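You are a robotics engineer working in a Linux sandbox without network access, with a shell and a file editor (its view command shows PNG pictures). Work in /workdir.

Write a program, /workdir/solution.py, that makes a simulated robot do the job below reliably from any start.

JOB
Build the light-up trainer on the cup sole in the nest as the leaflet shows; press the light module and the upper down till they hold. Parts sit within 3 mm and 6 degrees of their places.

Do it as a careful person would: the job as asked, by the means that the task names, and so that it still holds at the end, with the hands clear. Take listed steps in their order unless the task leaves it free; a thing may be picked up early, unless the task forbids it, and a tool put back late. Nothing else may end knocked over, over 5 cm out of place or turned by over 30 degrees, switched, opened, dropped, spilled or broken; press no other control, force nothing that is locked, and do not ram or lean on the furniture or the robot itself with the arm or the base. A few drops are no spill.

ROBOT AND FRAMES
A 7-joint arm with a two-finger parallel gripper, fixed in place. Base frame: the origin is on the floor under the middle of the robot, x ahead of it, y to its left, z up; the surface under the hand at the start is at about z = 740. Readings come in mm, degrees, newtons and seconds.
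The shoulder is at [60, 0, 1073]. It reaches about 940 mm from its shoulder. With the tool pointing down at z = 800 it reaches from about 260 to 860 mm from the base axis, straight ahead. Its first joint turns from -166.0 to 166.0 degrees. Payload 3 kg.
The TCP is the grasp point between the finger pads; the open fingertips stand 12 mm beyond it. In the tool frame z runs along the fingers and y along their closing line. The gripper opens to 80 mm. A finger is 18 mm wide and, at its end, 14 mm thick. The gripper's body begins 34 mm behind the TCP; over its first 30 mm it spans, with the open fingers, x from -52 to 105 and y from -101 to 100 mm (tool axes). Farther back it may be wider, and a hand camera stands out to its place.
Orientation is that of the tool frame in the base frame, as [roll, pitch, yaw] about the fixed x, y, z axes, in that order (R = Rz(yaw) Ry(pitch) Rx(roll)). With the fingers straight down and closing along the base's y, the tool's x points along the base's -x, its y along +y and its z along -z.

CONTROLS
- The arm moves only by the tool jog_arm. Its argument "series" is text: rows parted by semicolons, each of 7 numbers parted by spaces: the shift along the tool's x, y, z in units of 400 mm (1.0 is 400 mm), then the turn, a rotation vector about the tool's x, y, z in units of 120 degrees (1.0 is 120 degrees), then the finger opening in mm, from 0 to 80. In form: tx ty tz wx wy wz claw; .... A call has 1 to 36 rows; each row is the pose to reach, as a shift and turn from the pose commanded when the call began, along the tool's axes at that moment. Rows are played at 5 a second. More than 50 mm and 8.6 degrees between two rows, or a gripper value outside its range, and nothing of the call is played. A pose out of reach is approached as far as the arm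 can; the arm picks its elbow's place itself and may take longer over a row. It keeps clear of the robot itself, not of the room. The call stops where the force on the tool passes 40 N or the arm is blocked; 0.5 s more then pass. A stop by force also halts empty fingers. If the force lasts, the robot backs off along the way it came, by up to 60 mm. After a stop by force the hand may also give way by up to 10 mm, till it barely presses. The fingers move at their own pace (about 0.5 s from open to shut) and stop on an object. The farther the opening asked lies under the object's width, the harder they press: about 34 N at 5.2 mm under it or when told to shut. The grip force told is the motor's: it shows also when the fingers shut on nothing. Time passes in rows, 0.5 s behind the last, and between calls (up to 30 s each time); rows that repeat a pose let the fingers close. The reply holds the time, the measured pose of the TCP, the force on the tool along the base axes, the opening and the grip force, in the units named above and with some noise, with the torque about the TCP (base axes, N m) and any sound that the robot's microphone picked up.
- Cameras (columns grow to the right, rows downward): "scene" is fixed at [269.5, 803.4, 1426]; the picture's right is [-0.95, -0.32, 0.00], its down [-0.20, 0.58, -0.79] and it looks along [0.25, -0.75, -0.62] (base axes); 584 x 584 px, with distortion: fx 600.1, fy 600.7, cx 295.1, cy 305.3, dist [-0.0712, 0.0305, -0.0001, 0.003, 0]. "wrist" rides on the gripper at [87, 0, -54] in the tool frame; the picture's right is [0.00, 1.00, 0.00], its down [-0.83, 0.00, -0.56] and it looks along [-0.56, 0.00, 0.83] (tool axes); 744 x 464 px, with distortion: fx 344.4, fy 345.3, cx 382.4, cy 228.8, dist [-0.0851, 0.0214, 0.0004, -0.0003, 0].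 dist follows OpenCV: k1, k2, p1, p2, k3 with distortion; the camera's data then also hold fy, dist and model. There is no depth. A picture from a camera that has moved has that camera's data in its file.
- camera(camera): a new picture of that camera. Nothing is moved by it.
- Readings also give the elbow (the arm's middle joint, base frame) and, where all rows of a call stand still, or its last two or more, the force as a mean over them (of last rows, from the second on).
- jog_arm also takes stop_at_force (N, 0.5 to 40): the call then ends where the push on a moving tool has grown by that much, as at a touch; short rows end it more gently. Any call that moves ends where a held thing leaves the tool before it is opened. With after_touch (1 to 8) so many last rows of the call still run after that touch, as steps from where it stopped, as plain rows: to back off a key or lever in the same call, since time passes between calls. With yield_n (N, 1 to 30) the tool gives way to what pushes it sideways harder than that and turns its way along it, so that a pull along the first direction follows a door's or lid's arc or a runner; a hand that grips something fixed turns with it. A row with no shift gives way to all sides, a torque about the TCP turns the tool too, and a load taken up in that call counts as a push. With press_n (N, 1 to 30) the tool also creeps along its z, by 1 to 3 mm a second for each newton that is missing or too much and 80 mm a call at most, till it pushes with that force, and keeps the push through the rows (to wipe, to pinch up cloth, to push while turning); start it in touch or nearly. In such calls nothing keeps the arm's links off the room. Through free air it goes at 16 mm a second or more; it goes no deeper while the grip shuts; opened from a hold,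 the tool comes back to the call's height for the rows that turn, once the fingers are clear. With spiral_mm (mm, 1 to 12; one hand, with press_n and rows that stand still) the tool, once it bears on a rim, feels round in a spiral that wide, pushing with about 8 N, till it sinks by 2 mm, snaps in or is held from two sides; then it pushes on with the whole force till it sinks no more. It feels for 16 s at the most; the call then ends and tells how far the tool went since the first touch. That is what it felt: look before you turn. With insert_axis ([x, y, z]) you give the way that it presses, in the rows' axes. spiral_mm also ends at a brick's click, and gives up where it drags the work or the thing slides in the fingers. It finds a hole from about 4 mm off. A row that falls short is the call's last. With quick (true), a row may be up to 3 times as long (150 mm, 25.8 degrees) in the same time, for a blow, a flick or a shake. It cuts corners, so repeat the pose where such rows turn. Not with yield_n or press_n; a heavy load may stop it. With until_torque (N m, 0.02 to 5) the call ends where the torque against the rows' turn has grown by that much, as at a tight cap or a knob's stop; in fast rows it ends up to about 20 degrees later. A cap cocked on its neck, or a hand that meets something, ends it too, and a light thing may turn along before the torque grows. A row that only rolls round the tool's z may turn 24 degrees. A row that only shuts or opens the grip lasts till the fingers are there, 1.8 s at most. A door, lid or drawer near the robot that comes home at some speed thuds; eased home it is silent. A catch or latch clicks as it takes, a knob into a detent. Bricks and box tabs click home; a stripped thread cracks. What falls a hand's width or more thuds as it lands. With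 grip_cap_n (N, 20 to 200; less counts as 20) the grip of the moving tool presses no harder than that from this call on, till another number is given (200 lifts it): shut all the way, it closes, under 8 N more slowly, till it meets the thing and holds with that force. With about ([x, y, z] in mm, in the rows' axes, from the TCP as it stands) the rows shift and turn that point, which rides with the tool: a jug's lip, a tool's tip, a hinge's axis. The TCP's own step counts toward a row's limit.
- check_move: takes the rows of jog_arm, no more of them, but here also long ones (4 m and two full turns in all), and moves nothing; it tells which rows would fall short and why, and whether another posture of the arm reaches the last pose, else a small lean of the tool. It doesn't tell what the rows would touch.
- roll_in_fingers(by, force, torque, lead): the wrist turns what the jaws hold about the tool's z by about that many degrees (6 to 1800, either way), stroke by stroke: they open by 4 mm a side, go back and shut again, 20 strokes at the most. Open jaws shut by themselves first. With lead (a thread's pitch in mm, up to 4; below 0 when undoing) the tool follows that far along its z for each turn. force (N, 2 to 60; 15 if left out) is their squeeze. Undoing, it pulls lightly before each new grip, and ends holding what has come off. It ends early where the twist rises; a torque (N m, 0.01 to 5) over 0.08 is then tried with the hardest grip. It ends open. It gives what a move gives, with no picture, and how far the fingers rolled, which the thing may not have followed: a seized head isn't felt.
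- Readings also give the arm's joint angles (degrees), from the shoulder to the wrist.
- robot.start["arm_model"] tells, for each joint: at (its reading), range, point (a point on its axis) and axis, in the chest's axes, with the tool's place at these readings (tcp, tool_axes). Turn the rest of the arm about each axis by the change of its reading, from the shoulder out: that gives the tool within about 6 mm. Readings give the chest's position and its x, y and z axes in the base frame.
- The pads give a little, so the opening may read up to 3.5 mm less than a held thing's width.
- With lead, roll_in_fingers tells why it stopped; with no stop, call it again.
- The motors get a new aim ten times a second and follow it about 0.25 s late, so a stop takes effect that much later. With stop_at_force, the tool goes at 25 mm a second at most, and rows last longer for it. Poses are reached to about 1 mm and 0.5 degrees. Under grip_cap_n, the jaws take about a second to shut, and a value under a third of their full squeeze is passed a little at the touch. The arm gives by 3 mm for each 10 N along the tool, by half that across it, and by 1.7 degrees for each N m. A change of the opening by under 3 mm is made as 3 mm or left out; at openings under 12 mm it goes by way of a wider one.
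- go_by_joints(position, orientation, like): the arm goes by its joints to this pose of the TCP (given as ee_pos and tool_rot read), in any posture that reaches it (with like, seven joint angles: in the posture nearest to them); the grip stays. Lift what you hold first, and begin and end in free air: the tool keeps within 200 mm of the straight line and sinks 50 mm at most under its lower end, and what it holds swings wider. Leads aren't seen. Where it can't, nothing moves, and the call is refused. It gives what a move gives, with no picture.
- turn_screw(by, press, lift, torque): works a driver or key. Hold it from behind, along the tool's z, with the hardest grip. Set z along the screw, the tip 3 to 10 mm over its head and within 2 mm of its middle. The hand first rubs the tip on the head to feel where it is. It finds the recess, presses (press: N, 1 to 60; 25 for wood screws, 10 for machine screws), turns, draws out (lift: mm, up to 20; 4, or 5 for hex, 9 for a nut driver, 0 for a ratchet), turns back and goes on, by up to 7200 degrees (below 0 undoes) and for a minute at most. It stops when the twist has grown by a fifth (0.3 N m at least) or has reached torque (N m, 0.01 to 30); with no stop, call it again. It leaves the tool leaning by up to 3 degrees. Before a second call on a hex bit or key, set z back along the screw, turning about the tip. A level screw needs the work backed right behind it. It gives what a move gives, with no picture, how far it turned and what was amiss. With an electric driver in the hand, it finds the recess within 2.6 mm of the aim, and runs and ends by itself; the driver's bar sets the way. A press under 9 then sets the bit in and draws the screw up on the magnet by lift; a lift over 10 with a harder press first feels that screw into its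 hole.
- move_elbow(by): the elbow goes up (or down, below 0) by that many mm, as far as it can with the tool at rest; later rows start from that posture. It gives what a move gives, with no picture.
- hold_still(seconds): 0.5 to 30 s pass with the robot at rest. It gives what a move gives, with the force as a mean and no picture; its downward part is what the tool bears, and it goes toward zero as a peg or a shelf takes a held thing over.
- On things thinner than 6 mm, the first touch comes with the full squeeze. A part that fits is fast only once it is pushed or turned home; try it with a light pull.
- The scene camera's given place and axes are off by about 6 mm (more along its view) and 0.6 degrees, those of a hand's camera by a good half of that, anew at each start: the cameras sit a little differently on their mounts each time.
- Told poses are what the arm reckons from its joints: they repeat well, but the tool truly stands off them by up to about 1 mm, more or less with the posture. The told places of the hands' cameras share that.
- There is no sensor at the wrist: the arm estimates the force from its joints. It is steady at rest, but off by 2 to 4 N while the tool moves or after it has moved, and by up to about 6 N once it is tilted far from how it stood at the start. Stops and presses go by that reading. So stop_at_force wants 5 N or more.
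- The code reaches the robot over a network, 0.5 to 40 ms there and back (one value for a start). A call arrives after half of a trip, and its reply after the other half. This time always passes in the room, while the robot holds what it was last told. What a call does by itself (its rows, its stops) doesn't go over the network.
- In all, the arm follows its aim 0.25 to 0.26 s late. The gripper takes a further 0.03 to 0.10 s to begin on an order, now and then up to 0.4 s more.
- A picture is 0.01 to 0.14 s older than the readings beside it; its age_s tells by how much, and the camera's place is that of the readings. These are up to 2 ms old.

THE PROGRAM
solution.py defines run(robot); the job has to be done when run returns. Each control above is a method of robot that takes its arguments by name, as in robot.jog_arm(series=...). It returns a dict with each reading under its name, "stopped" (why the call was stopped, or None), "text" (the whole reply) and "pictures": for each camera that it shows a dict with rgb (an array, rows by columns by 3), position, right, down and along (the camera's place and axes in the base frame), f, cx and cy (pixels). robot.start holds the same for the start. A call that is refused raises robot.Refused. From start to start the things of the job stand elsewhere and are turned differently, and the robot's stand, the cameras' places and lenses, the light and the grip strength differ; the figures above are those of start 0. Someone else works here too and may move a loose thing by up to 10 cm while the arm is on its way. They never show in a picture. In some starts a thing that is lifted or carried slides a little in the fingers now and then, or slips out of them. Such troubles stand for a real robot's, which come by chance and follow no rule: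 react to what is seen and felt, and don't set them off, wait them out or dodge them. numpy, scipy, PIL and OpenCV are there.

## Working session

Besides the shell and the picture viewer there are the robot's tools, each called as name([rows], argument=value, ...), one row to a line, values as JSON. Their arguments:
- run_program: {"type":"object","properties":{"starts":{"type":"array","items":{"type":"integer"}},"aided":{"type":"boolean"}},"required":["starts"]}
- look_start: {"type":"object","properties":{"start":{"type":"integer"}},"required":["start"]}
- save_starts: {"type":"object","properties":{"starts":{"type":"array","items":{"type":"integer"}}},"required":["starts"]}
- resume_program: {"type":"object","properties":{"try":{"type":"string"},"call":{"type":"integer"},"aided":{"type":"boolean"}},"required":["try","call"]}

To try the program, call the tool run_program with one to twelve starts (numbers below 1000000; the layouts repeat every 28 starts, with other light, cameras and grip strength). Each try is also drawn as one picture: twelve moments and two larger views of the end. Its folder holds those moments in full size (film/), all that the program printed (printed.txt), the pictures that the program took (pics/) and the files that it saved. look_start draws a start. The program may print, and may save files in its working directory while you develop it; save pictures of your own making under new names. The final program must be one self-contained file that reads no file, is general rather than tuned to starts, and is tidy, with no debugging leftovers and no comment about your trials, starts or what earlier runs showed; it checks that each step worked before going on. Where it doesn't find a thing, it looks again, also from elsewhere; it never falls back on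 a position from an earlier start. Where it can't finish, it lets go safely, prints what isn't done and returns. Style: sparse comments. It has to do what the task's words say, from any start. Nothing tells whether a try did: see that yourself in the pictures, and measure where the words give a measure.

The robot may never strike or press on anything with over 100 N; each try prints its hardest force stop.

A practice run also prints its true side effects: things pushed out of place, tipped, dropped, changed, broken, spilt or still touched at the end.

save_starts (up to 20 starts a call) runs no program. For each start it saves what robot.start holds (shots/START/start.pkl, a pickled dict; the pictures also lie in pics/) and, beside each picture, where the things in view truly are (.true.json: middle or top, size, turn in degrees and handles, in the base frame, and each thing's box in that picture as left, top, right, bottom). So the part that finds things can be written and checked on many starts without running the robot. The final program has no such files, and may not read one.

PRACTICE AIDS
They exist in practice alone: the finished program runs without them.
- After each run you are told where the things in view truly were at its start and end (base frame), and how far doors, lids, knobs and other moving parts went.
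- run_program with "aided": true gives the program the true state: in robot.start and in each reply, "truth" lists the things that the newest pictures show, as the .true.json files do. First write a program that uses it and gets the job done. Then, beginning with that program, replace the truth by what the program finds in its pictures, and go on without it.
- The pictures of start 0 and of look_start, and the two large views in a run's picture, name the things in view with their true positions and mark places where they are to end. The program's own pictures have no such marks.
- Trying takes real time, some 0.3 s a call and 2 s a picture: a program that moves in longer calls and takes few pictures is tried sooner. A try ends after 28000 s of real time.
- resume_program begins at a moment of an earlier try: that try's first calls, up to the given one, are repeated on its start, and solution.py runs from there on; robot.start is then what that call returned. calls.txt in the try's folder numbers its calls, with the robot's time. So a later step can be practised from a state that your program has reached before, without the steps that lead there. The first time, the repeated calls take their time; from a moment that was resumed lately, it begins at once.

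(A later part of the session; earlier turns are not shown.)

```bash
cd /workdir; cat dev/src/30_arm.py dev/src/40_bench.py dev/src/50_grips.py
```

```text
# ---------------------------------------------------------------- the arm

TIP = vec(0, 0, 12)
HAND = [Solid(p) for p in (np.vstack([box(-22, 22, -101, 101, -34, -34), box(-32, 32, -103, 103, -105, -65)]),
                           box(-53, -25, -18, 18, -80, -37),
                           np.vstack([box(97, 97, -16, 16, -43, -43), box(76, 110, -16, 16, -80, -58)]),
                           box(-42, 42, -92, 104, -145, -100),
                           slab(disc(52, 8), -265, -100))]
FINGER = [Solid(box(-9, 9, 0, 14, -6, 12)),
          Solid(np.vstack([box(-9, 9, 9, 14, -1, -1), box(-10.5, 10.5, 12, 26, -34, -19)]))]
BALL = Solid(66 * np.vstack([lift(disc(0.72, 6), -0.75), lift(disc(1.08, 8), 0.0), lift(disc(0.72, 6), 0.75), UP, -UP]))


class Mishap(Exception):
    """A step went wrong and may be tried again."""


def fingers(pose, width):
    return [piece.at(pose @ flat(0, 0, 0, side) @ Pose((0, width / 2, 0))) for side in (0, 180) for piece in FINGER]


def pointing(at, yaw, lean=0.0):
    """A tool pose with the fingers down, or leaning about their closing line; the camera is on the -x side."""
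    return Pose(at, rz(yaw) @ DOWN @ ry(lean))


def back(pose, by):
    return pose @ Pose((0, 0, -by))


def line(a, b, step=40.0, swing=8.0):
    """Poses from a, exclusive, to b."""
    d, w = b.p - a.p, rotvec(b.R @ a.R.T)
    n = int(np.ceil(max(np.linalg.norm(d) / step, np.linalg.norm(w) / swing, 1e-6)))
    return [a.moved(np.r_[d, w] * k / n) for k in range(1, n + 1)]


class Arm:
    def __init__(self, robot):
        self.robot, self.mount, self.bias = robot, Pose(), np.zeros(3)
        model = robot.start['arm_model']
        chest = vec(*robot.start['chest position'])
        self.zero, self.limits = vec(*model['at']), vec(*model['range'])
        self.pivots, self.axes = vec(*model['point']) + chest, unit(vec(*model['axis']))
        self.tcp = Pose(chest + model['tcp'], Rotation.from_matrix(vec(*model['tool_axes']).T).as_matrix())
        self.shoulder = self.pivots[0]
        self.snaps, self.holding, self.let_go_at = 0, False, None
        self.read(robot.start)
        self.aim, self.claw = self.pose, self.width

    def read(self, reply):
        self.last = reply
        self.pose = Pose(self.bias + reply['ee_pos'], Rotation.from_euler('xyz', reply['tool_rot'], True).as_matrix())
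        self.width = reply['width']
        self.snaps += any('heard' in row and 'snap' in row for row in reply['text'].splitlines())

    def look(self):
        view = View({**self.last, **self.robot.camera(camera='wrist')}, 'wrist', self.mount)
        drift = 0.4 * (view.tool.p - self.pose.p)
        self.bias, self.pose, self.aim = self.bias + drift, self.pose + drift, self.aim + drift
        return view

    # Kinematics

    def polar(self, pose):
        """Bearing, radius and height about the shoulder, then the tool's yaw and lean relative to the bearing."""
        d = pose.p - self.shoulder
        R = rz(-heading(d)) @ pose.R @ DOWN
        axis = np.cross(UP, R[:, 2])
        lean = axis * np.degrees(np.arccos(np.clip(R[2, 2], -1, 1))) / (np.linalg.norm(axis) + 1e-12)
        yaw = wrap(heading((turn(-lean) @ R)[:, 0]) - 45) + 45
        return vec(heading(d), np.hypot(d[0], d[1]), pose.p[2], yaw, lean[0], lean[1])

    def unpolar(self, c):
        return flat(*self.shoulder[:2], 0, c[0]) @ Pose((c[1], 0, c[2]), turn([c[4], c[5], 0]) @ rz(c[3]) @ DOWN)

    def effort(self, a, b):
        """Degrees that the wrist has to turn between two poses."""
        return np.linalg.norm((self.polar(a) - self.polar(b))[3:])

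    def posture(self, pose, spare=7.0):
        """The places of the joints with the elbow up, or None where the pose is out of reach."""
        c = self.polar(pose)
        q = vec(c[0], 0.14 * (c[1] - 330), 0, 150 - 0.13 * (c[1] - 200), 0, 50, -c[3])
        free = [0, 1, 3, 4, 5, 6]
        for _ in range(14):
            T, places, axes = Pose(), [], []
            for pivot, axis, R in zip(self.pivots, self.axes, turn(self.axes * (q - self.zero)[:, None])):
                places.append(T(pivot))
                axes.append(T.R @ axis)
                T = T @ Pose(pivot - R @ pivot, R)
            T = T @ self.tcp
            error = np.r_[pose.p - T.p, 4 * rotvec(pose.R @ T.R.T)]
            if np.linalg.norm(error) < 1:
                inner = np.all((q > self.limits[:, 0] + spare) & (q < self.limits[:, 1] - spare))
                return places if inner and q[3] > 25 + spare else None
            J = np.c_[np.radians(np.cross(axes, T.p - vec(*places))), 4 * vec(*axes)][free]
            step = np.linalg.solve(J @ J.T + 0.01 * np.eye(6), J @ error)
            q[free] += step * min(1, 30 / abs(step).max())
        return None

    def room(self, pose, width, obstacles, enough, least=0.0, spare=7.0):
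        """The clearance of fingers, hand and forearm at a pose, up to `enough`; negative where it is under `least`."""
        room = min(clearance(fingers(pose, width), obstacles, enough),
                   clearance([piece.at(pose) for piece in HAND], obstacles, enough + 4) - 4)
        joints = self.posture(pose, spare) if room >= least else None
        if joints:
            forearm = [BALL.at(Pose(p)) for p in np.linspace(joints[3], joints[4], 6)]
            room = min(room, clearance(forearm, obstacles, enough))
        return room if joints and room >= least else -1.0

    def arc(self, a, b, step):
        """Poses from a, exclusive, to b, swinging about the shoulder and inside the last joint's range."""
        a, d = self.polar(a), self.polar(b) - self.polar(a)
        way = np.linalg.norm([np.radians(d[0]) * (a[1] + max(d[1], 0)), d[1], d[2]])
        swing = np.hypot(d[0] + d[3], np.hypot(d[4], d[5])) + 0.5 * min(abs(d[0]), np.hypot(d[4], d[5]))
        n = int(np.ceil(max(way / step, swing / (step / 5.5), 1e-6)))
        return [self.unpolar(a + d * k / n) for k in range(1, n + 1)]

    # Motion

    def play(self, poses, **options):
        """Runs through the poses; true where it was stopped on the way."""
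        for k in range(0, len(poses), 36):
            steps = [self.aim.inv @ pose for pose in poses[k:k + 36]]
            series = '; '.join('%.6f %.6f %.6f %.6f %.6f %.6f %.2f' % (*s.p / 400, *rotvec(s.R) / 120, self.claw)
                               for s in steps)
            self.read(self.robot.jog_arm(series=series, **options))
            self.aim = poses[k:k + 36][-1]
            off, askew = self.aim.gap(self.pose)
            if self.last['stopped'] or off > 2.5 or askew > 1.2 or 'press_n' in options:
                self.aim = self.pose
            if self.holding and self.width < self.claw + 2:
                self.holding, self.let_go_at = False, self.pose.p
                raise Mishap('the part left the fingers')
            if self.last['stopped']:
                return True
            if 'out of reach' in self.last['text'] and (off > 4 or askew > 2):
                raise Mishap('a pose was out of reach')
        return False

    def go(self, poses):
        if self.play(poses + poses[-1:]):
            raise Mishap('the arm was stopped: ' + self.last['stopped'])

    def move(self, pose, step=25.0):
        self.go(line(self.aim, pose, step, step / 5))

    def settle(self, pose, within=0.35):
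        """Goes to a pose nearby, aiming off by what the readings show to be left."""
        self.move(pose, 10)
        for _ in range(5):
            error = np.r_[self.pose.p - pose.p, rotvec(self.pose.R @ pose.R.T)]
            if np.linalg.norm(error[:3]) < within and abs(error[5]) < within:
                break
            aim = self.aim.moved(-0.6 * error)
            self.go([aim + 2.5 * UP, aim])

    def touch(self, pose, force=6.0, step=1.5):
        """Goes slowly toward a pose; true if it is stopped twice at one place on the way."""
        for _ in range(5):
            before = self.pose
            if not self.play(line(self.aim, pose, step, 2) + [pose], stop_at_force=force):
                return False
            if self.pose.gap(before)[0] < 0.7:
                break
        return True

    def press(self, force):
        self.play([self.aim] * 6, press_n=force)

    def open(self, width):
        if self.holding:
            self.let_go_at = self.pose.p
        self.holding, self.claw = False, float(np.clip(width, 0, 80))
        self.play([self.aim] * 2)

    def grip(self, width, doubt):
        """Shuts the fingers on something of about this width; true if that is what they find."""
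        self.open(width - doubt - 9)
        self.play([self.aim] * 2)
        self.holding = self.claw + 2 < self.width < width + doubt + 1.5 and self.last['gripper_force'] > 10
        return self.holding

    def raise_elbow(self):
        if abs(self.last['joint angles'][2]) > 15:
            self.read(self.robot.move_elbow(by=300))
            self.aim = self.pose


# ---------------------------------------------------------------- the bench
# Its frame: origin on the top under the sole, x along the bench, y away from the robot.

WORK_AREA = rounded(1160, 720, 10) + (-25, -20)
LEAFLET = Solid(np.vstack([box(-235, 265, 200, 440, 0, 0), box(-235, 265, 330, 440, 270, 270)]))
SURROUNDINGS = [Solid(box(-1500, 1500, -1500, 1500, -200, -1.5)), Solid(box(-1500, 1500, 410, 900, 0, 1200)),
                Solid(box(580, 1500, -300, 410, 0, 50)), LEAFLET]


class Bench:
    """What is known to stand where."""

    def __init__(self, sole, shoulder):
        self.sole, self.shoulder = sole, shoulder
        self.frame = flat(*sole.p[:2], TABLE, sole.yaw + (180 if sole.inv(shoulder)[1] > 0 else 0))
        self.nest, self.walls, self.cup = [s.at(sole) for s in NEST], [s.at(sole) for s in WALLS], CUP.at(sole)
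        self.fixed = [solid.at(self.frame) for solid in SURROUNDINGS] + self.nest
        self.loose, self.fitted = [], []

    def obstacles(self, but=None):
        """The cup counts as filled, except when a part is to be fetched from it."""
        cup = self.walls if but and not but.on_bench else [self.cup]
        return self.fixed + cup + [part.solid for part in self.loose + self.fitted if part is not but]

    def within(self, point):
        return inside(WORK_AREA, self.frame.inv(point))[0] > 0

    def unblocked(self, view, kind, on_bench=True):
        """The view without what may hide a part of this kind or be taken for one."""
        solids = [self.frame(LEAFLET.points + (0, 25, 0))]
        solids += [part.solid.points for part in self.loose if part.kind is UPPER]
        if on_bench:
            solids += [solid.points for solid in (*self.nest, self.cup)]
        else:
            solids += [part.solid.points for part in self.loose if part.kind is kind and part.on_bench]
            solids += [part.solid.points for part in self.fitted if part.kind is kind]
        return view if kind is UPPER else view.without(solids)

    def update(self, view, kinds=KINDS, distance=480):
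        """Takes in what a picture shows of the parts on the bench; gives those that it found."""
        def near(point):
            return np.linalg.norm(point - view.eye.p) < distance and self.within(point)

        found = []
        for kind in kinds:
            clear = self.unblocked(view, kind)
            new = find_parts(clear, kind, near)
            if not kind.small:
                new = sorted(new, key=lambda part: part.score)[-1:]
            for old in [part for part in self.loose if part.kind is kind]:
                twins = [part for part in new if np.linalg.norm(part.middle - old.middle) < (14 if kind.small else 120)]
                right, shown = filled(clear, kind, old.pose)
                if twins and distance > 400 and twins[0].score < old.score and right > 0.6:
                    new.remove(twins[0])
                elif twins or (near(old.middle) and shown > 0.6 and right < 0.25):
                    self.loose.remove(old)
            self.loose += new
            found += new
        return found

    def spots(self, kind, near, obstacles):
        """Places of open bench in easy reach, nearest first; if possible with room for the hand at any turn."""
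        places = self.frame(vec(*[(x, y, 0) for x in range(-460, 381, 30) for y in range(-300, 121, 30)]))
        places = places[np.argsort(np.linalg.norm(places - near, axis=1))]
        reach = np.linalg.norm((places - self.shoulder)[:, :2], axis=1)
        edge = inside(WORK_AREA, self.frame.inv(places))
        for space, hand in ((65, 120), (50, 50)) if kind.small else ((135, 135), (110, 110), (60, 60)):
            zone = [Solid(slab(disc(space, 12), 2, 50)), Solid(slab(disc(hand, 12), 55, 200))]
            free = [p for p in places[(reach > 400) & (reach < 690) & (edge > space)]
                    if clearance([solid.at(Pose(p)) for solid in zone], obstacles, 1) > 0]
            if len(free) > 3:
                break
        return free


# ---------------------------------------------------------------- grips

BITE = 3.8
WAIST = vec(-3, 0.2)
LEANS = (0, 15, -15, 28, -28, 38, -38, 44)


class Grip:
    """The tool's pose in a part's frame, the part's width between the fingers, and the doubt about that width."""

    def __init__(self, pose, width, doubt=0.0):
        self.pose, self.width, self.doubt = pose, width, doubt


def both_ways(pose, width, doubt=0.0):
    """A grip with the camera on either side."""
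    return [Grip(pose @ flat(0, 0, 0, side), width, doubt) for side in (0, 180)]


def pocket_grips(pocket):
    """Only the top edge is taken, so that the part is in its pocket before the fingertips meet its neighbours."""
    tool = pointing(TIP + (*pocket.off, HEIGHT - BITE), pocket.yaw)
    return both_ways(tool, np.ptp(tool.inv(pocket.kind.points)[:, 1]))


def waist_grips(lean=0.0, shift=0.0):
    tips = pointing((*WAIST + (shift, 0), 1.5 + 9 * abs(np.sin(np.radians(lean)))), 0, lean)
    return both_ways(back(tips, TIP[2]), 40.6, 5)


def cone_grips(lean=0.0, skew=0.0):
    """The last's cone is taken lengthwise."""
    return both_ways(Pose((*CONE, UPPER_HEIGHT - 1), rz(skew) @ rx(-lean) @ rz(90) @ DOWN), 63.0)


def ways_to_move(part):
    """Grips on a part however it lies, each with the attitude to set it down in and a cost."""
    if part.kind is MIDSOLE:
        return [(grip, np.eye(3), abs(lean) + 2 * abs(shift))
                for lean in LEANS[:-1] for shift in (0, -8, -16) for grip in waist_grips(lean, shift)]
    if part.kind is UPPER:
        side = np.sign(part.pose.R[2, 1]) if part.pose.tilt > 45 else 0
        leans = side * vec(48, 55, 65, 78, 90, 102) if side else vec(0, 20, -20, 40, -40)
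        # The upper's weight turns it a little further in the fingers.
        return [(grip, rx(7 * side), abs(lean) / 3 + abs(skew))
                for lean in leans for skew in (0, 10, -10, 20, -20) for grip in cone_grips(lean, skew)]
    return [move for yaw, cost in closing_lines(part) for move in ways_across(part, yaw, cost)]


def closing_lines(part):
    """Headings across a small part, each with a cost that grows where the jaws would not meet it squarely."""
    widths = np.ptp(part.solid.points[:, :2] @ disc(1, 180)[:90].T, axis=0)
    square = [k for k in range(90) if widths[k] <= min(widths[k - 6], widths[k - 1], widths[k - 89], widths[k - 84])]
    slope = abs(np.roll(widths, 3) - np.roll(widths, -3))
    return [(2 * k, 0) for k in square] + [(2 * k, 60 * slope[k] + 60 * (widths[k] - widths.min() > 1))
                                           for k in range(0, 90, 9)]


def ways_across(part, yaw, cost):
    """A part that is tipped is turned about the closing line, far enough to fall upright."""
    R, moves = part.pose.R, []
    depths = ((3, 0), (-3, 20)) if part.on_bench else ((3, 0), (-1, 15), (-4, 40))
    for side, lean, (past, price), off in product((90, -90), LEANS, depths, [0] if part.on_bench else (0, 7, -7)):
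        tool = pointing(part.middle, yaw + side, lean) @ Pose((off, 0, past - TIP[2]))
        tool += UP * max(0, part.solid.low[2] + 1.5 - min(f.low[2] for f in fingers(tool, 0)))
        grip = Grip(part.pose.inv @ tool, np.ptp(tool.inv(part.solid.points)[:, 1]), 0 if part.on_bench else 5)
        price += cost + abs(lean) + 3 * abs(off)
        moves.append((grip, R, price + (300 if part.on_bench and not part.upright else 0)))
        for swing in (82, -82, 72, -72, 62, -62) if part.on_bench and not part.upright else ():
            turned = turn(tool.R[:, 1] * swing) @ R
            if turned[2, 2] > R[2, 2] + 0.5:
                moves.append((grip, turned, price + 3 * (90 - abs(swing))))
    return moves
```

```bash
cd /workdir; cat dev/src/60_job.py; cat dev/exp/dbg.py
```

```text
# ---------------------------------------------------------------- the job

class Missing(Mishap):
    """A part is nowhere to be seen."""


LOOKOUTS = [(x, y, 0) for x in (-410, -140, 130, 390) for y in (-200, 110)]
PECKS = [np.zeros(2), *disc(1.2, 6), *disc(2.2, 6) @ rz(30)[:2, :2]]


class Job:
    def __init__(self, robot):
        self.robot, self.arm, self.rng = robot, Arm(robot), np.random.default_rng(1)
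        self.bench = self.sole = None
        self.kind = self.grip = self.held = self.held_seen = None
        self.setbacks, self.pardoned = 0, False

    # Getting about

    def travel(self, goal):
        """Goes up, across and down to a pose, as low as is clear for the arm and what it holds."""
        arm, obstacles = self.arm, self.bench.obstacles()
        step = 28.0 if arm.holding else 40.0
        load = self.kind.solid.at(self.held) if arm.holding else None
        margin = 20 if load and self.kind is UPPER else 10

        def clear(pose):
            if load and clearance([load.at(pose)], obstacles, margin) < margin:
                return False
            return arm.room(pose, max(arm.claw, arm.width), obstacles, 10, 10, 3) > 0

        def drawn_in(pose):
            c = arm.polar(pose)
            return arm.unpolar(vec(c[0], 520, c[2], np.clip(c[3], -60, 150), 0, 0))

        low = min(arm.aim.p[2], goal.p[2])
        for detour, height in product((False, True), np.arange(low, max(low + 1, 1050), 20)):
            a, b = [pose + UP * max(0, height - pose.p[2]) for pose in (arm.aim, goal)]
            stops = [a, drawn_in(a), drawn_in(b), b] if detour else [a, b]
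            across = [pose for p, q in zip(stops, stops[1:]) for pose in arm.arc(p, q, step)]
            if all(map(clear, [a, *across[::-1]])):
                arm.go(line(arm.aim, a, step) + [a] + across + [b] + line(b, goal, 25))
                return arm.raise_elbow()
        raise Mishap('no clear way was found')

    def look_at(self, target, distance, leans=(18, 0, 32), yaws=range(0, 360, 30), away_from=None):
        """A picture with the target in its middle."""
        arm, obstacles = self.arm, self.bench.obstacles()
        for further, lean in product((0, 60, 130), leans):
            eyes = [pointing((0, 0, 0), yaw, lean) for yaw in yaws]
            poses = [e + (target - (e @ CAMERA)((0, 0, distance + further))) for e in eyes]
            for pose in sorted(poses, key=lambda p: arm.effort(p, arm.aim)):
                if away_from and pose.R[:, 0] @ away_from.R[:, 0] > 0.5:
                    continue
                if arm.room(pose, arm.claw, obstacles, 16, 16) > 0:
                    self.travel(pose)
                    return arm.look()
        raise Mishap('no place to look from')

    # Finding things

    def find_nest(self):
        """Follows up likely places in the first pictures, then in pictures all round, from high above the bench."""
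        arm = self.arm

        def look_out(bearing, radius):
            arm.go(arm.arc(arm.aim, arm.unpolar(vec(bearing, np.clip(radius, 330, 560), 1050, 0, 0, 0)), 40))
            return arm.look()

        def leads(views):
            found = [match_pockets(view, rough) for view in views for _, rough in nest_candidates(view)]
            return sorted([f for f in found if arm.polar(f[1])[1] < 850], key=lambda f: -f[0])

        first = [View(self.robot.start, camera) for camera in ('scene', 'wrist')]
        for bearing in (None, 0, 50, 100, -50, -100):
            for _, rough in leads(first if bearing is None else [look_out(bearing, 450)])[:2]:
                c = arm.polar(rough)
                view = look_out(c[0], c[1] - 120)
                score, sole = max([match_pockets(view, rough)] + leads([view]), key=lambda f: f[0])
                log('nest', score, sole)  #D
                if score > 0.45:
                    self.sole, self.bench = sole, Bench(sole, arm.shoulder)
                    return
        raise Mishap('the nest was not found')

    def measure_nest(self):
        """Finds the sole's exact pose and the hand camera's offset."""
        arm, bearing = self.arm, self.arm.polar(self.sole)[0]
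        views = [self.look_at(self.sole.p, distance, (lean, 12), bearing + yaw + vec(0, 20, -20))
                 for yaw, lean, distance in ((-90, 0, 220), (0, 0, 240), (45, 25, 250), (90, 0, 220), (180, 0, 220))]
        mount, sole, error = calibrate(views, self.sole)
        log('calibrated', mount, sole, error)  #D
        if error > 0.5:
            self.find_nest()
            raise Mishap('the pictures of the sole do not agree')
        arm.mount, self.sole, self.bench = mount, sole, Bench(sole, arm.shoulder)

    def survey(self, kind=None, near=None, shift=0):
        """Looks over the bench, all of it or till a part of this kind shows clearly."""
        places = [self.bench.frame(p) + shift * vec(1, 0.6, 0) for p in LOOKOUTS]
        while places:
            near = self.arm.aim.p if near is None or kind is None else near
            places.sort(key=lambda p: -np.linalg.norm(p - near))
            try:
                view = self.look_at(places.pop(), 340, (12, 0, 28), away_from=self.arm.aim if shift else None)
            except Mishap:
                continue
            if any(part.kind is kind and part.score > 0.7 for part in self.bench.update(view)):
                break
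        log('survey', [(p.kind.name, p.middle.round().tolist(), round(p.pose.tilt), round(p.score, 2)) for p in self.bench.loose])  #D

    def examine(self, part):
        """The part as a close look shows it, or None where it isn't there."""
        kind, views = part.kind, []
        for leans in ((20, 32, 0), (32, 20, 0)):
            view = self.look_at(part.middle, 190 if kind.small else 270, leans,
                                away_from=views[0].tool if views else None)
            views.append(view)
            found = self.bench.update(view, KINDS if kind.small else [kind], 400)
            found = [p for p in found if p.kind is kind and p.score > 0.68]
            found.sort(key=lambda p: np.linalg.norm(p.middle - part.middle))
            log('examine', kind.name, [(p.pose, round(p.score, 2)) for p in found])  #D
            if found and np.linalg.norm(found[0].middle - part.middle) < 40:
                if kind is UPPER and not found[0].upright:
                    views.append(self.look_at(part.middle, 270, (5, 20, 32), away_from=view.tool))
                    self.bench.loose.remove(found[0])
                    found[0] = Part(kind, fit(views[-2:], kind, found[0].pose, np.eye(6), (12, 8, 5, 3, 3), 5)[0])
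                    self.bench.loose.append(found[0])
                    log('  refined', found[0].pose)  #D
                return found[0]
            if part not in self.bench.loose and not any(p.kind is kind for p in self.bench.loose):
                break
        self.bench.loose = [p for p in self.bench.loose
                            if p.kind is not kind or np.linalg.norm(p.middle - part.middle) > 20]
        return None

    def search(self, kind, place):
        """A part that lies anyhow near a place, as pictures from three sides show it, or None."""
        arm, target, views = self.arm, vec(*place[:2], self.sole.p[2]), []
        arm.claw = 0.0
        if not kind.small:
            arm.move(arm.aim + UP * np.clip(940 - arm.aim.p[2], 0, 200))
        for yaw in sorted((-75, 45, 165), key=lambda a: abs(a - arm.polar(arm.aim)[3])):
            yaws = heading(target - arm.shoulder) + yaw + vec(0, 25, -25)
            with suppress(Mishap):
                views.append(self.look_at(target, 210 if kind.small else 360, (17, 27, 5), yaws))
        part = find_stray([self.bench.unblocked(view, kind, False) for view in views], kind, self.bench.within)
        log('search', kind.name, part and (self.sole.inv @ part.pose, self.sole.inv(part.middle), part.on_bench), truth(self))  #D
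        return part

    def locate(self, kind):
        near, shifts = self.arm.aim.p, [0, None, 70, -70]
        for _ in range(14):
            known = [part for part in self.bench.loose if part.kind is kind]
            if known:
                near = max(known, key=lambda p: min(p.score, 0.8) - np.linalg.norm(p.middle - self.arm.aim.p) / 3000)
                part, near = self.examine(near), near.middle
                if part:
                    return part
            elif shifts:
                shift = shifts.pop(0)
                if shift is None:
                    self.retrieve(self.search(kind, self.sole.p))
                else:
                    self.survey(kind, near, shift)
        raise Missing('no %s was found' % kind.name)

    # Handling

    def opening(self, part, tool, grip):
        """The finger opening with which this pose can be reached round a part, and the room that it leaves."""
        obstacles = self.bench.obstacles(part)
        for extra, least in ((16, 2.9), (11, 2), (6, 2) if part.on_bench else (5, 0.3))[:2 if part.kind is UPPER else 3]:
            room = self.arm.room(tool, grip.width + extra, obstacles, 6, least)
            if room > 0 and all(self.arm.room(back(tool, d), grip.width + extra, obstacles, 2, min(least, 2)) > 0
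                                for d in (15, 45)):
                return grip.width + extra, room + extra / 4
        return 0, 0

    def grasp(self, part, pose, grip, opening):
        """Takes a part, which stands at this pose, after a last look at it."""
        arm, kind = self.arm, part.kind
        level = ON_LEVEL[:3 if kind.period or not part.upright else 2]
        arm.claw = opening
        self.travel(back(pose @ grip.pose, 45))
        view = self.bench.unblocked(arm.look(), kind, part.on_bench)
        right, shown = filled(view, kind, pose)
        seen, share = fit([view], kind, pose, level, (6, 3, 2))
        log('last look', kind.name, pose.inv @ seen, np.round([right, shown, share], 2), 'opening', round(opening, 1))  #D
        if shown > 0.3 and right < (0.7 if kind.small else 0.5) and part.on_bench:
            raise Mishap('the %s has been moved' % kind.name)
        if shown > 0.6 and share > 0.6 and kind.small and part.on_bench:
            pose = seen
        tool = pose @ grip.pose
        arm.move(back(tool, 20 if part.on_bench else 30))
        if arm.touch(back(tool, 1), 8, 3):
            arm.move(back(tool, 45))
            raise Mishap('the fingers met something beside the %s' % kind.name)
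        arm.settle(tool, 0.4 if kind.small and part.on_bench else 0.8)
        self.kind, self.grip, self.held = kind, grip, grip.pose.inv + arm.pose.inv(tool.p) * (1, 0, 1)
        if not arm.grip(grip.width, grip.doubt):
            log('missed', arm.width, grip.width)  #D
            arm.open(opening)
            arm.move(back(tool, 45))
            raise Mishap('the fingers missed the %s' % kind.name)
        self.bench.loose.remove(part)
        self.held_seen, arm.snaps = self.in_hand(arm.look()), 0
        log('gripped', arm.width, 'held', self.held @ grip.pose, 'seen', self.held_seen[0] @ grip.pose, round(self.held_seen[1], 2), 'N', arm.last['gripper_force'])  #D
        arm.move(arm.aim + 25 * UP, 8)

    def in_hand(self, view):
        """The held part's pose in the tool's frame, free to sink and to swing between the pads; and how well it fits."""
        squash = 1 if self.kind is UPPER else min(1, (self.arm.width + 0.7) / self.grip.width)
        pose, (x, y, z) = view.tool @ Pose(R=np.diag([1, squash, 1])) @ self.held, view.tool.R.T
        swing = np.r_[np.radians(np.cross(y, pose.p - view.tool(0.7 * TIP))), y]
        free = vec(np.r_[z, 0, 0, 0], swing * (0.2 if self.kind.small else 1), np.r_[0.1 * x, 0, 0, 0])
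        pose, share = fit([view], self.kind, pose, free, (11 if self.kind.small else 24, 9, 5, 3, 2), 3)
        return Pose(R=np.diag([1, 1 / squash, 1])) @ view.tool.inv @ pose, share

    def landing(self, grip, kind, attitude, spots, obstacles):
        """The tool pose at which a part in this attitude can be set down on open bench, or None."""
        arm, tool = self.arm, Pose(R=attitude) @ grip.pose
        low = min((kind.points @ attitude.T)[:, 2].min(), min(f.low[2] for f in fingers(tool, 0)) - 1.5)
        if min(piece.at(tool).low[2] for piece in HAND) - low < 5:
            return None
        rest = Pose(-low * UP, attitude)
        for spot in spots[:40:3]:
            poses = [resting(kind, rest, yaw, kind.middle, spot) for yaw in range(0, 360, 30)]
            for pose in sorted(poses, key=lambda p: arm.effort(p @ grip.pose, arm.aim)):
                tool = pose @ grip.pose
                if clearance([kind.solid.at(pose + 4 * UP)], obstacles[1:], 15) >= 15 and all(
                        arm.room(p, grip.width + 16, obstacles, 2, 2, 12) > 0 for p in (tool, back(tool, 50))):
                    return tool
        return None

    def set_down(self, landing):
        arm, kind = self.arm, self.kind
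        self.travel(landing + 30 * UP)
        arm.move(landing + (5 if kind.small else 12) * UP, 10)
        arm.touch(landing - (8 if kind is UPPER else 0.5) * UP, 6, 2)
        pose = arm.pose @ self.held
        arm.open(self.grip.width + 8)
        arm.open(self.grip.width + 16)
        arm.move(back(arm.aim, 50), 12)
        rest = max(kind.rests, key=lambda r: r.R[2] @ pose.R[2])
        self.bench.loose.append(Part(kind, resting(kind, rest, pose.yaw, kind.middle, pose(kind.middle))))
        arm.let_go_at = None

    def shift(self, part):
        """Puts a part onto open bench, upright if that can be done in one go."""
        obstacles = self.bench.obstacles(part)
        spots = self.bench.spots(part.kind, part.middle, obstacles)
        if part.upright and part.on_bench:
            spots = [spot for spot in spots if np.linalg.norm(spot - part.middle) > 45]
        chance = 12 * self.setbacks
        for grip, attitude, _ in sorted(ways_to_move(part), key=lambda m: m[2] + chance * self.rng.random()):
            opening = self.opening(part, part.pose @ grip.pose, grip)[0]
            landing = opening and self.landing(grip, part.kind, attitude, spots, obstacles)
            if landing:
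                log('shift', part.kind.name, self.arm.polar(part.pose @ grip.pose).round(), self.arm.polar(landing).round())  #D
                self.grasp(part, part.pose, grip, opening)
                return self.set_down(landing)
        raise Mishap('the %s cannot be taken where it lies' % part.kind.name)

    def retrieve(self, part):
        """Sees to it that a stray part lies on the bench."""
        if part:
            self.bench.loose.append(part)
            if not part.on_bench:
                self.arm.let_go_at = part.middle
                self.shift(part)
        self.arm.let_go_at = None

    def recover(self, seat):
        """After a mishap, brings the part in question back to the bench; true if it sits in its seat already."""
        arm, kind = self.arm, self.kind
        self.bench.loose = [part for part in self.bench.loose if part.on_bench]
        if arm.holding:
            self.put_down()
        if arm.let_go_at is None:
            return False
        part = self.search(kind, arm.let_go_at)
        if arm.snaps and kind in (MODULE, UPPER):
            return True
        if part and part.sits_at(seat) and not self.pardoned:
            self.pardoned = True
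            return True
        self.retrieve(part)
        return False

    def put_down(self):
        arm, obstacles = self.arm, self.bench.obstacles()
        arm.move(arm.aim + UP * np.clip(self.sole.p[2] + 45 - self.kind.solid.at(arm.aim @ self.held).low[2], 0, 50), 8)
        spots = self.bench.spots(self.kind, arm.aim.p, obstacles)
        for attitude in (np.eye(3), (arm.aim @ self.held).R)[::-1 if self.kind.small else 1]:
            landing = self.landing(self.grip, self.kind, attitude, spots, obstacles)
            if landing:
                return self.set_down(landing @ self.grip.pose.inv @ self.held.inv)
        raise Mishap('there is no place to put the %s down' % self.kind.name)

    def take(self, kind, grips, seat):
        """Picks up a part by one of the grips that suit its seat, moving it first where none of them can be had."""
        arm = self.arm
        grips = [grip for grip in grips if arm.posture(seat @ grip.pose, 12)] or grips
        for _ in range(5):
            part, options = self.locate(kind), []
            for grip, spin in product(grips, range(0, 360, kind.period or 15)) if part.upright else ():
                pose = part.pose @ flat(0, 0, 0, spin)
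                opening, room = self.opening(part, pose @ grip.pose, grip)
                if opening:
                    turning = arm.effort(pose @ grip.pose, arm.aim) + arm.effort(pose @ grip.pose, seat @ grip.pose)
                    options.append((room - turning / 200 + self.setbacks * self.rng.random(), pose, grip, opening))
            if options:
                return self.grasp(part, *max(options, key=lambda o: o[0])[1:])
            self.shift(part)
        raise Mishap('the %s cannot be brought into a good place' % kind.name)

    def bring(self, seat, above):
        """Carries the held part over its seat; gives the tool pose at which it is seated, allowing for any slide."""
        self.travel(seat @ self.held.inv + above * UP)
        (before, fitted_before), (now, fitted) = self.held_seen, self.in_hand(self.arm.look())
        slide = now @ before.inv
        sunk, swung = slide(0.7 * TIP)[2] - 0.7 * TIP[2], rotvec(slide.R)[1]
        log('hover', self.kind.name, 'slide', slide(0.7 * TIP) - 0.7 * TIP, round(swung, 1), round(fitted, 2), self.arm.width, self.arm.last['gripper_force'])  #D
        if fitted > 0.5 * fitted_before > 0.1:
            if abs(swung) > 10:
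                raise Mishap('the %s has turned in the fingers' % self.kind.name)
            if self.kind.small:
                self.held += UP * np.clip(sunk - 0.5, 0, BITE - 1)
            elif sunk > 1.5 or abs(swung) > 1.5:
                self.held = slide @ self.held
        return seat @ self.held.inv

    def lower(self, goal, start, deep_enough, way_out=0.0):
        """Lowers the held part from `start` over its seat, feeling round while it stands on an edge."""
        arm = self.arm
        for peck in PECKS:
            shift = self.sole.R @ np.r_[peck, 0]
            arm.settle(goal + shift + start * UP)
            arm.touch(arm.aim - (start + 2) * UP)
            height = arm.pose.p[2] - goal.p[2]
            log('lower', peck.round(1), self.sole.R.T @ (arm.pose.p - goal.p), 'tip', self.sole.inv(arm.pose(TIP))[2].round(2))  #D
            if height < deep_enough:
                return
            arm.move(arm.aim + max(start - height, 1) * UP, 3)
        arm.move(goal + way_out + (start + 4) * UP, 4)
        raise Mishap('the %s does not go in' % self.kind.name)

    def feel(self, top):
        """Touches down with shut fingers on a point of the sole's frame; gives how far above it they stop."""
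        arm = self.arm
        arm.open(0)
        tools = [self.sole @ pointing(top + TIP, yaw) for yaw in (90, -90)]
        if top[0] < -80:
            tools = [tool @ flat(0, 0, 0, 90) for tool in tools]
        tool = min(tools, key=lambda t: arm.effort(t, arm.aim) + (0 if arm.posture(t) else 999))
        if arm.aim.gap(tool + 20 * UP)[0] > 30 or arm.aim.gap(tool)[1] > 25:
            self.travel(tool + 30 * UP)
        arm.move(tool + 12 * UP, 8)
        arm.touch(tool - 3 * UP, 7, 2)
        log('felt', top, round(arm.pose.p[2] - tool.p[2], 2))  #D
        return arm.pose.p[2] - tool.p[2]

    def press_home(self):
        """Pushes on, harder and harder, till the catch has been heard."""
        for force in (12, 22, 30, 30):
            self.arm.press(force)
            log('press', force, self.sole.inv(self.arm.pose(TIP)), self.arm.snaps)  #D
            if self.arm.snaps and force > 12:
                return True
        return False

    # The leaflet's steps

    def check(self, kind, seat, felt_right, distance):
        """Accepts a part as fitted if it felt right and a picture shows it in its seat."""
        self.arm.move(self.arm.aim + 40 * UP, 10)
        self.bench.fitted.append(Part(kind, seat))
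        try:
            view = self.look_at(self.sole((0, 0, 8)), distance, (26, 34, 18), self.sole.yaw + vec(90, -90))
        finally:
            part = self.bench.fitted.pop()
        pose, share = fit([view], kind, seat, ON_LEVEL[:3 if kind.period else 2], (6, 4, 2))
        right = filled(view, kind, pose)[0]
        log('sits', kind.name, seat.inv @ pose, round(share, 2), round(right, 2), truth(self))  #D
        seen_right = Part(kind, pose).sits_at(seat) and share > 0.4 and right > 0.7
        if not (felt_right and (seen_right or kind in (MODULE, UPPER))):
            raise Mishap('the %s does not sit right' % kind.name)
        self.bench.fitted.append(part)
        self.arm.let_go_at = None

    def fit_part(self, pocket):
        arm, kind, seat = self.arm, pocket.kind, self.sole @ pocket.seat
        if not self.recover(seat):
            self.take(kind, pocket_grips(pocket), seat)
            # At the heel the fingers only fit between the walls when they come from the toe's side.
            aside = self.sole.R[:, 0] * (10 if pocket.off[0] else 0)
            goal = self.bring(seat + aside, 42) - aside
            arm.move(goal + aside + 12 * UP, 10)
            self.lower(goal, POCKET_DEPTH + 1.5, POCKET_DEPTH - 1.4, aside)
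            arm.open(self.grip.width + (-0.3 if pocket.off[0] else 2))
            if pocket.off[0]:
                arm.move(arm.aim + 1.4 * aside, 4)
            arm.move(arm.aim + 18 * UP, 5)
        height = self.feel(pocket.seat((*np.clip(pocket.off, -3, 3), HEIGHT)))
        self.check(kind, seat, height < 3.5 and self.press_home() if kind is MODULE else abs(height) < 1.8, 185)

    def fit_midsole(self):
        arm, seat = self.arm, self.sole @ MIDSOLE_SEAT
        if not self.recover(seat):
            self.take(MIDSOLE, waist_grips(), seat)
            self.lower(self.bring(seat, 36), 16, 3)
            arm.open(self.grip.width + 2.5)
            arm.move(arm.aim + 25 * UP, 5)
        toe = self.feel(UPPER_SEAT((65, 0, 0)))
        arm.move(arm.aim + 20 * UP)
        self.check(MIDSOLE, seat, max(toe, self.feel(UPPER_SEAT((-70, 0, 0)))) < 2, 220)

    def fit_upper(self):
        arm, seat = self.arm, self.sole @ UPPER_SEAT
        if not self.recover(seat):
            self.take(UPPER, cone_grips(), seat)
            self.lower(self.bring(seat, 32), 9, 3.5)
            arm.open(78)
            arm.move(arm.aim + 35 * UP, 8)
        self.check(UPPER, seat, self.feel(UPPER_SEAT((-50, 0, UPPER_HEIGHT))) < 4.5 and self.press_home(), 320)

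    def steps(self):
        yield 'finding the nest', self.find_nest
        yield 'measuring the sole', self.measure_nest
        yield 'looking over the bench', self.survey
        for pocket in POCKETS:
            yield 'fitting a ' + pocket.kind.name, partial(self.fit_part, pocket)
        yield 'fitting the midsole', self.fit_midsole
        yield 'fitting the upper', self.fit_upper

    def attempt(self, step):
        self.pardoned = False
        for self.setbacks in range(9):
            try:
                step()
                return True
            except (Mishap, self.robot.Refused) as trouble:
                print('Trouble:', trouble)
                log('  at', self.sole and self.sole.inv @ self.arm.pose, self.arm.width, self.arm.last['stopped'], truth(self))  #D
                if isinstance(trouble, Missing):
                    break
        return False

    def stand_clear(self):
        """Lets go of what is still held, on the bench or else on what lies beneath, and lifts the hand."""
        arm = self.arm
        with suppress(Mishap, self.robot.Refused):
            if arm.holding:
                self.put_down()
        with suppress(Mishap, self.robot.Refused):
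            if arm.holding:
                arm.touch(arm.aim + UP * (TABLE + 15 - arm.aim.p[2]), 8, 4)
                arm.open(self.grip.width + 12)
            arm.move(arm.aim + UP * np.clip(980 - arm.aim.p[2], 0, 250))


def run(robot):
    job = Job(robot)
    steps = list(job.steps())
    try:
        while steps and job.attempt(steps[0][1]):
            steps.pop(0)
    finally:
        job.stand_clear()
        print('Not done: ' + ', '.join(name for name, _ in steps) if steps else 'The trainer is built.')


import pickle, time as _time
np.set_printoptions(suppress=True, precision=2, linewidth=250, legacy='1.25')
_S = {'n': 0, 'arm': None, 'truth': None, 'calls': 0}
def log(*a):
    with open('log.txt', 'a') as f: _print('%5.0f p%d' % (_S['arm'].last['clock'], _S['n']), *a, file=f)
_print = print
def print(*a):
    log(*a); _print(*[str(x)[:90] for x in a])
def truth(job):
    if not _S['truth'] or not job.sole: return ''
    return [(t['name'][:5], *job.sole.inv(t['centre']).round().astype(int).tolist(), int(wrap(t['yaw'] - job.sole.yaw)), t['tilt']) for t in _S['truth'] if np.linalg.norm(job.sole.inv(t['centre'])[:2] / (150, 75)) < 1 and (t['name'] == 'cup sole' or job.kind and t['name'] == job.kind.name)]
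_init = Arm.__init__
def _new_init(self, robot):
    class Spy:
        start, Refused = robot.start, robot.Refused
        def __getattr__(s, k): return getattr(robot, k)
        def camera(s, **k):
            r = robot.camera(**k); _S['n'] += 1; _S['truth'] = r.get('truth')
            pickle.dump({**self.last, **r, 'mount': (self.mount.p, self.mount.R)}, open('p%d.pkl' % _S['n'], 'wb')); return r
    _S['arm'] = self
    _init(self, Spy())
Arm.__init__ = _new_init
```

```bash
cd /workdir; cat dev/load.py dev/v.py dev/layouts.py dev/t22.py dev/t21.py; grep -n "def sole_shift" -A22 dev/old/src_026/20_vision.py; grep -n "sole_shift" -B3 -A8 dev/old/src_026/60_job.py; ls runs | tail -20
```

```text
import glob,sys,json,pickle,time
sys.path.insert(0,'/workdir/dev')
for _f in sorted(glob.glob('/workdir/dev/src/*.py')): exec(compile(open(_f).read(),_f,'exec'))
from show import grid
np.set_printoptions(suppress=True,precision=2,linewidth=200)
def rep(run,n): return pickle.load(open(glob.glob('/workdir/runs/%s/%s.pkl'%('%03d_*'%run if isinstance(run,int) else '%03d_start%s'%tuple(map(int,run.split(':'))),n))[0],'rb'))
def shot(s): return pickle.load(open(f'/workdir/shots/{s}/start.pkl','rb'))
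def truth(s):
    T={}
    for c in('scene','wrist'):
        for t in json.load(open(f'/workdir/shots/{s}/pics/000_{c}.true.json'))['things']: T[(t['name'],tuple(t['centre']))]=t
    return list(T.values())
CAM=Pose((87,0,-54),Rotation.from_matrix(vec((0,1,0),(-.8272,0,-.562),(-.562,0,.8272)).T).as_matrix())
_rep=rep
def rep(run,n,w=80):
    r=_rep(run,n)
    if 'ee_pos' not in r:
        p=r['pictures']['wrist']; T=Pose(p['position'],Rotation.from_matrix(vec(p['right'],p['down'],p['along']).T).as_matrix())@CAM.inv
        r.update(ee_pos=T.p,tool_rot=Rotation.from_matrix(T.R).as_euler('xyz',True),width=w)
    return r
M0=Pose((1.73,1.19,1.64),turn([-0.16,0.2,-0.28]))
def log(*a): pass
def V(run,n):
    r=_rep(run,n if isinstance(n,str) else 'p%d'%n); return View(r,'wrist',Pose(*r['mount']))
def TR(run,n): return _rep(run,'p%d'%n).get('truth')
def draw(v,kind,pose,col=(255,255,0),im=None):
    im=v.pic['rgb'].copy() if im is None else im
    for p in kind.patches:
        if p.shows(pose,v.eye):
            uv=v.project(pose(p.points)); cv2.polylines(im,[np.int32(uv[hull(uv)]*16)],True,col,1,cv2.LINE_AA,4)
    return im
exec(open('/workdir/dev/load.py').read())
run=sys.argv[1] if ':' in sys.argv[1] else int(sys.argv[1]); names=sys.argv[2].split(','); cols=int(sys.argv[3]) if len(sys.argv)>3 else 2
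crop=eval(sys.argv[4]) if len(sys.argv)>4 else (0,744,0,464); s=float(sys.argv[5]) if len(sys.argv)>5 else 1
ims=[]
for n in names:
    r=_rep(run,n); im=list(r['pictures'].values())[0]['rgb'][crop[2]:crop[3],crop[0]:crop[1]].copy()
    im=cv2.resize(im,None,fx=s,fy=s,interpolation=cv2.INTER_CUBIC if s>1 else cv2.INTER_AREA)
    cv2.putText(im,n,(4,14),0,0.5,(255,0,0)); ims.append(im)
grid(ims,cols,'dev/a.png')
exec(open('/workdir/dev/load.py').read())
from types import SimpleNamespace as NS
import os
NESTS=pickle.load(open('/workdir/dev/nests.pkl','rb')) if 0 else None
def layout(s):
    """Offline job for a layout, from the truth."""
    st=shot(s); T=truth(s)
    j=Job(NS(start=st)); so=[t for t in T if t['name']=='cup sole']
    if so: sole=flat(*so[0]['centre'][:2],761.5,so[0]['yaw'])@Pose((-0.65,-1.23,0))
    else:
        sole=max([match_pockets(v,r) for v in [View(st,c) for c in ('scene','wrist')] for _,r in nest_candidates(v)],key=lambda f:f[0])[1]
    j.sole=sole; j.bench=Bench(sole,j.arm.shoulder)
    for t in T:
        k=[k for k in KINDS if k.name==t['name']]
        if not k: continue
        k=k[0]
        if k is UPPER:
            v=View(st,'scene'); c=[]
            for rest in k.rests[1:]:
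                p=flat(0,0,TABLE,t['yaw'])@rest; p=p+(vec(*t['centre'])-p((0.6,1.2,58)))*(1,1,0); c.append((filled(v,k,p)[0],p))
            pose=max(c,key=lambda c:c[0])[1]
        else: pose=flat(*t['centre'][:2],TABLE,t['yaw'])
        j.bench.loose.append(Part(k,pose))
    j.arm.aim=j.arm.unpolar(vec(j.arm.polar(sole)[0],550,900,0,0,0))
    return j
def plan_shift(j,part):
    obstacles=j.bench.obstacles(part); spots=j.bench.spots(part.kind,part.middle,obstacles); n=0
    for grip,att,c in sorted(ways_to_move(part),key=lambda m:m[2]):
        o=j.opening(part,part.pose@grip.pose,grip)[0]; n+=bool(o)
        l=o and j.landing(grip,part.kind,att,spots,obstacles)
        if l: return round(c),j.arm.polar(part.pose@grip.pose).round().tolist(),j.arm.polar(l).round().tolist()
    return None,n
exec(open('/workdir/dev/layouts.py').read())
for s in range(28):
    j=layout(s); j.bench.loose=[p for p in j.bench.loose if p.kind is UPPER]; u=j.bench.loose[0]; sh=j.arm.shoulder
    r=lambda p: int(np.linalg.norm((u.pose(p)-sh)[:2]))
    b=heading(u.middle-sh)
    print(s,'roll',int(np.sign(u.pose.R[2,1])),'r cone',r((-64,0,110)),'vamp',r((30,0,25)),'toe',r((95,0,15)),'heel',r((-100,0,15)),'conedir',int(wrap(heading(u.pose.R[:,2])-b)),'bench',j.bench.frame.inv(u.pose((-64,0,110)))[:2].round(),plan_shift(j,u))
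exec(open('/workdir/dev/load.py').read())
from types import SimpleNamespace as NS
class J(Job):
    def __init__(s): pass
pairs=[(17,18),(25,26),(30,31),(39,40),(45,46),(50,51),(55,56),(64,65),(69,70),(116,117),(121,121)]
for (a,b),pk in zip(pairs,POCKETS+[None]):
    j=J(); j.kind=pk.kind if pk else MIDSOLE; va,vb=V(26,a),V(26,b); r=_rep(26,'p%d'%a); j.arm=NS(width=r['width'])
    best=None
    for g in pocket_grips(pk) if pk else waist_grips():
        j.held=g.pose.inv; j.grip=g; s,sh=j.in_hand(va)
        if best is None or sh>best[0]: best=(sh,g,s)
    j.held=best[1].pose.inv; s2,sh2=j.in_hand(vb); slide=s2@best[2].inv
    print(j.kind.name, r['gripper_force'],round(best[0],2), best[2]@best[1].pose, 'slide', slide(0.7*TIP)-0.7*TIP, rotvec(slide.R)[1].round(1), round(sh2,2))
212:def sole_shift(view, sole, pockets):
213-    """How far the empty pockets stand off their expected places in this picture, or None."""
214-    def misfit(x):
215-        return np.sum((view.project(sole(P) + np.r_[x, 0]) - uv) * n, 1)
216-
217-    x = np.zeros(2)
218-    for reach in (6, 3, 2):
219-        P, uv, n = pocket_edges(view, view.eye, sole + np.r_[x, 0], pockets, reach)
220-        if len(P) < 12:
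221-            return None
222-        x = solve(misfit, x, reach / 5, 0.7)
223-    return np.r_[x, 0] if np.median(abs(misfit(x))) < 0.5 else None
224-
225-
226-# ---------------------------------------------------------------- parts
227-
228-ON_LEVEL = np.eye(6)[[0, 1, 5]]
229-
230-
231-class Part:
232-    def __init__(self, kind, pose, score=1.0):
233-        self.kind, self.pose, self.score = kind, pose, score
234-        self.solid, self.middle = kind.solid.at(pose), pose(kind.middle)
260-        view = self.arm.look()
261-        seen, share = self.in_hand(view)
262-        slide = self.grip.pose.inv @ self.held_seen.inv @ seen @ self.grip.pose
263:        log('hover', self.kind.name, 'slide', slide, round(share, 2), 'sole', sole_shift(view, self.sole, POCKETS))  #D
264-        return goal()
265-
266-    def lower(self, goal, start, deep_enough):
267-        """Lowers the held part from `start` over its seat, feeling round while it stands on an edge."""
268-        arm = self.arm
269-        for peck in PECKS:
270-            shift = self.sole.R @ np.r_[peck, 0]
271-            arm.settle(goal + shift + start * UP)
--
327-        pressed = kind is not MODULE or (height < 3.5 and self.press_home(snaps))
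328-        arm.move(top + 40 * UP, 10)
329-        view = self.over_sole()
330:        log('sole', sole_shift(view, self.sole, POCKETS[POCKETS.index(pocket) + 1:] or POCKETS), truth(self))  #D
331-        if not (pressed and self.sits(view, kind, pocket.seat) and height < (3.5 if kind is MODULE else 1.6)):
332-            raise Mishap('the %s does not sit in its pocket' % kind.name)
333-
334-    def fit_midsole(self):
335-        arm = self.arm
336-        self.take(MIDSOLE, waist_grips(), self.sole @ MIDSOLE_SEAT)
337-        goal = self.bring(self.sole @ MIDSOLE_SEAT, 36)
338-        self.lower(goal, 16, 3)
015_start0
016_start0
017_start0
018_start0
019_start0
020_start0
021_start0
022_start0
023_start0
024_start0
025_start0
026_start0
027_start0
027_start1
027_start12
027_start22
027_start3
027_start6
028_start12
029_start1
```

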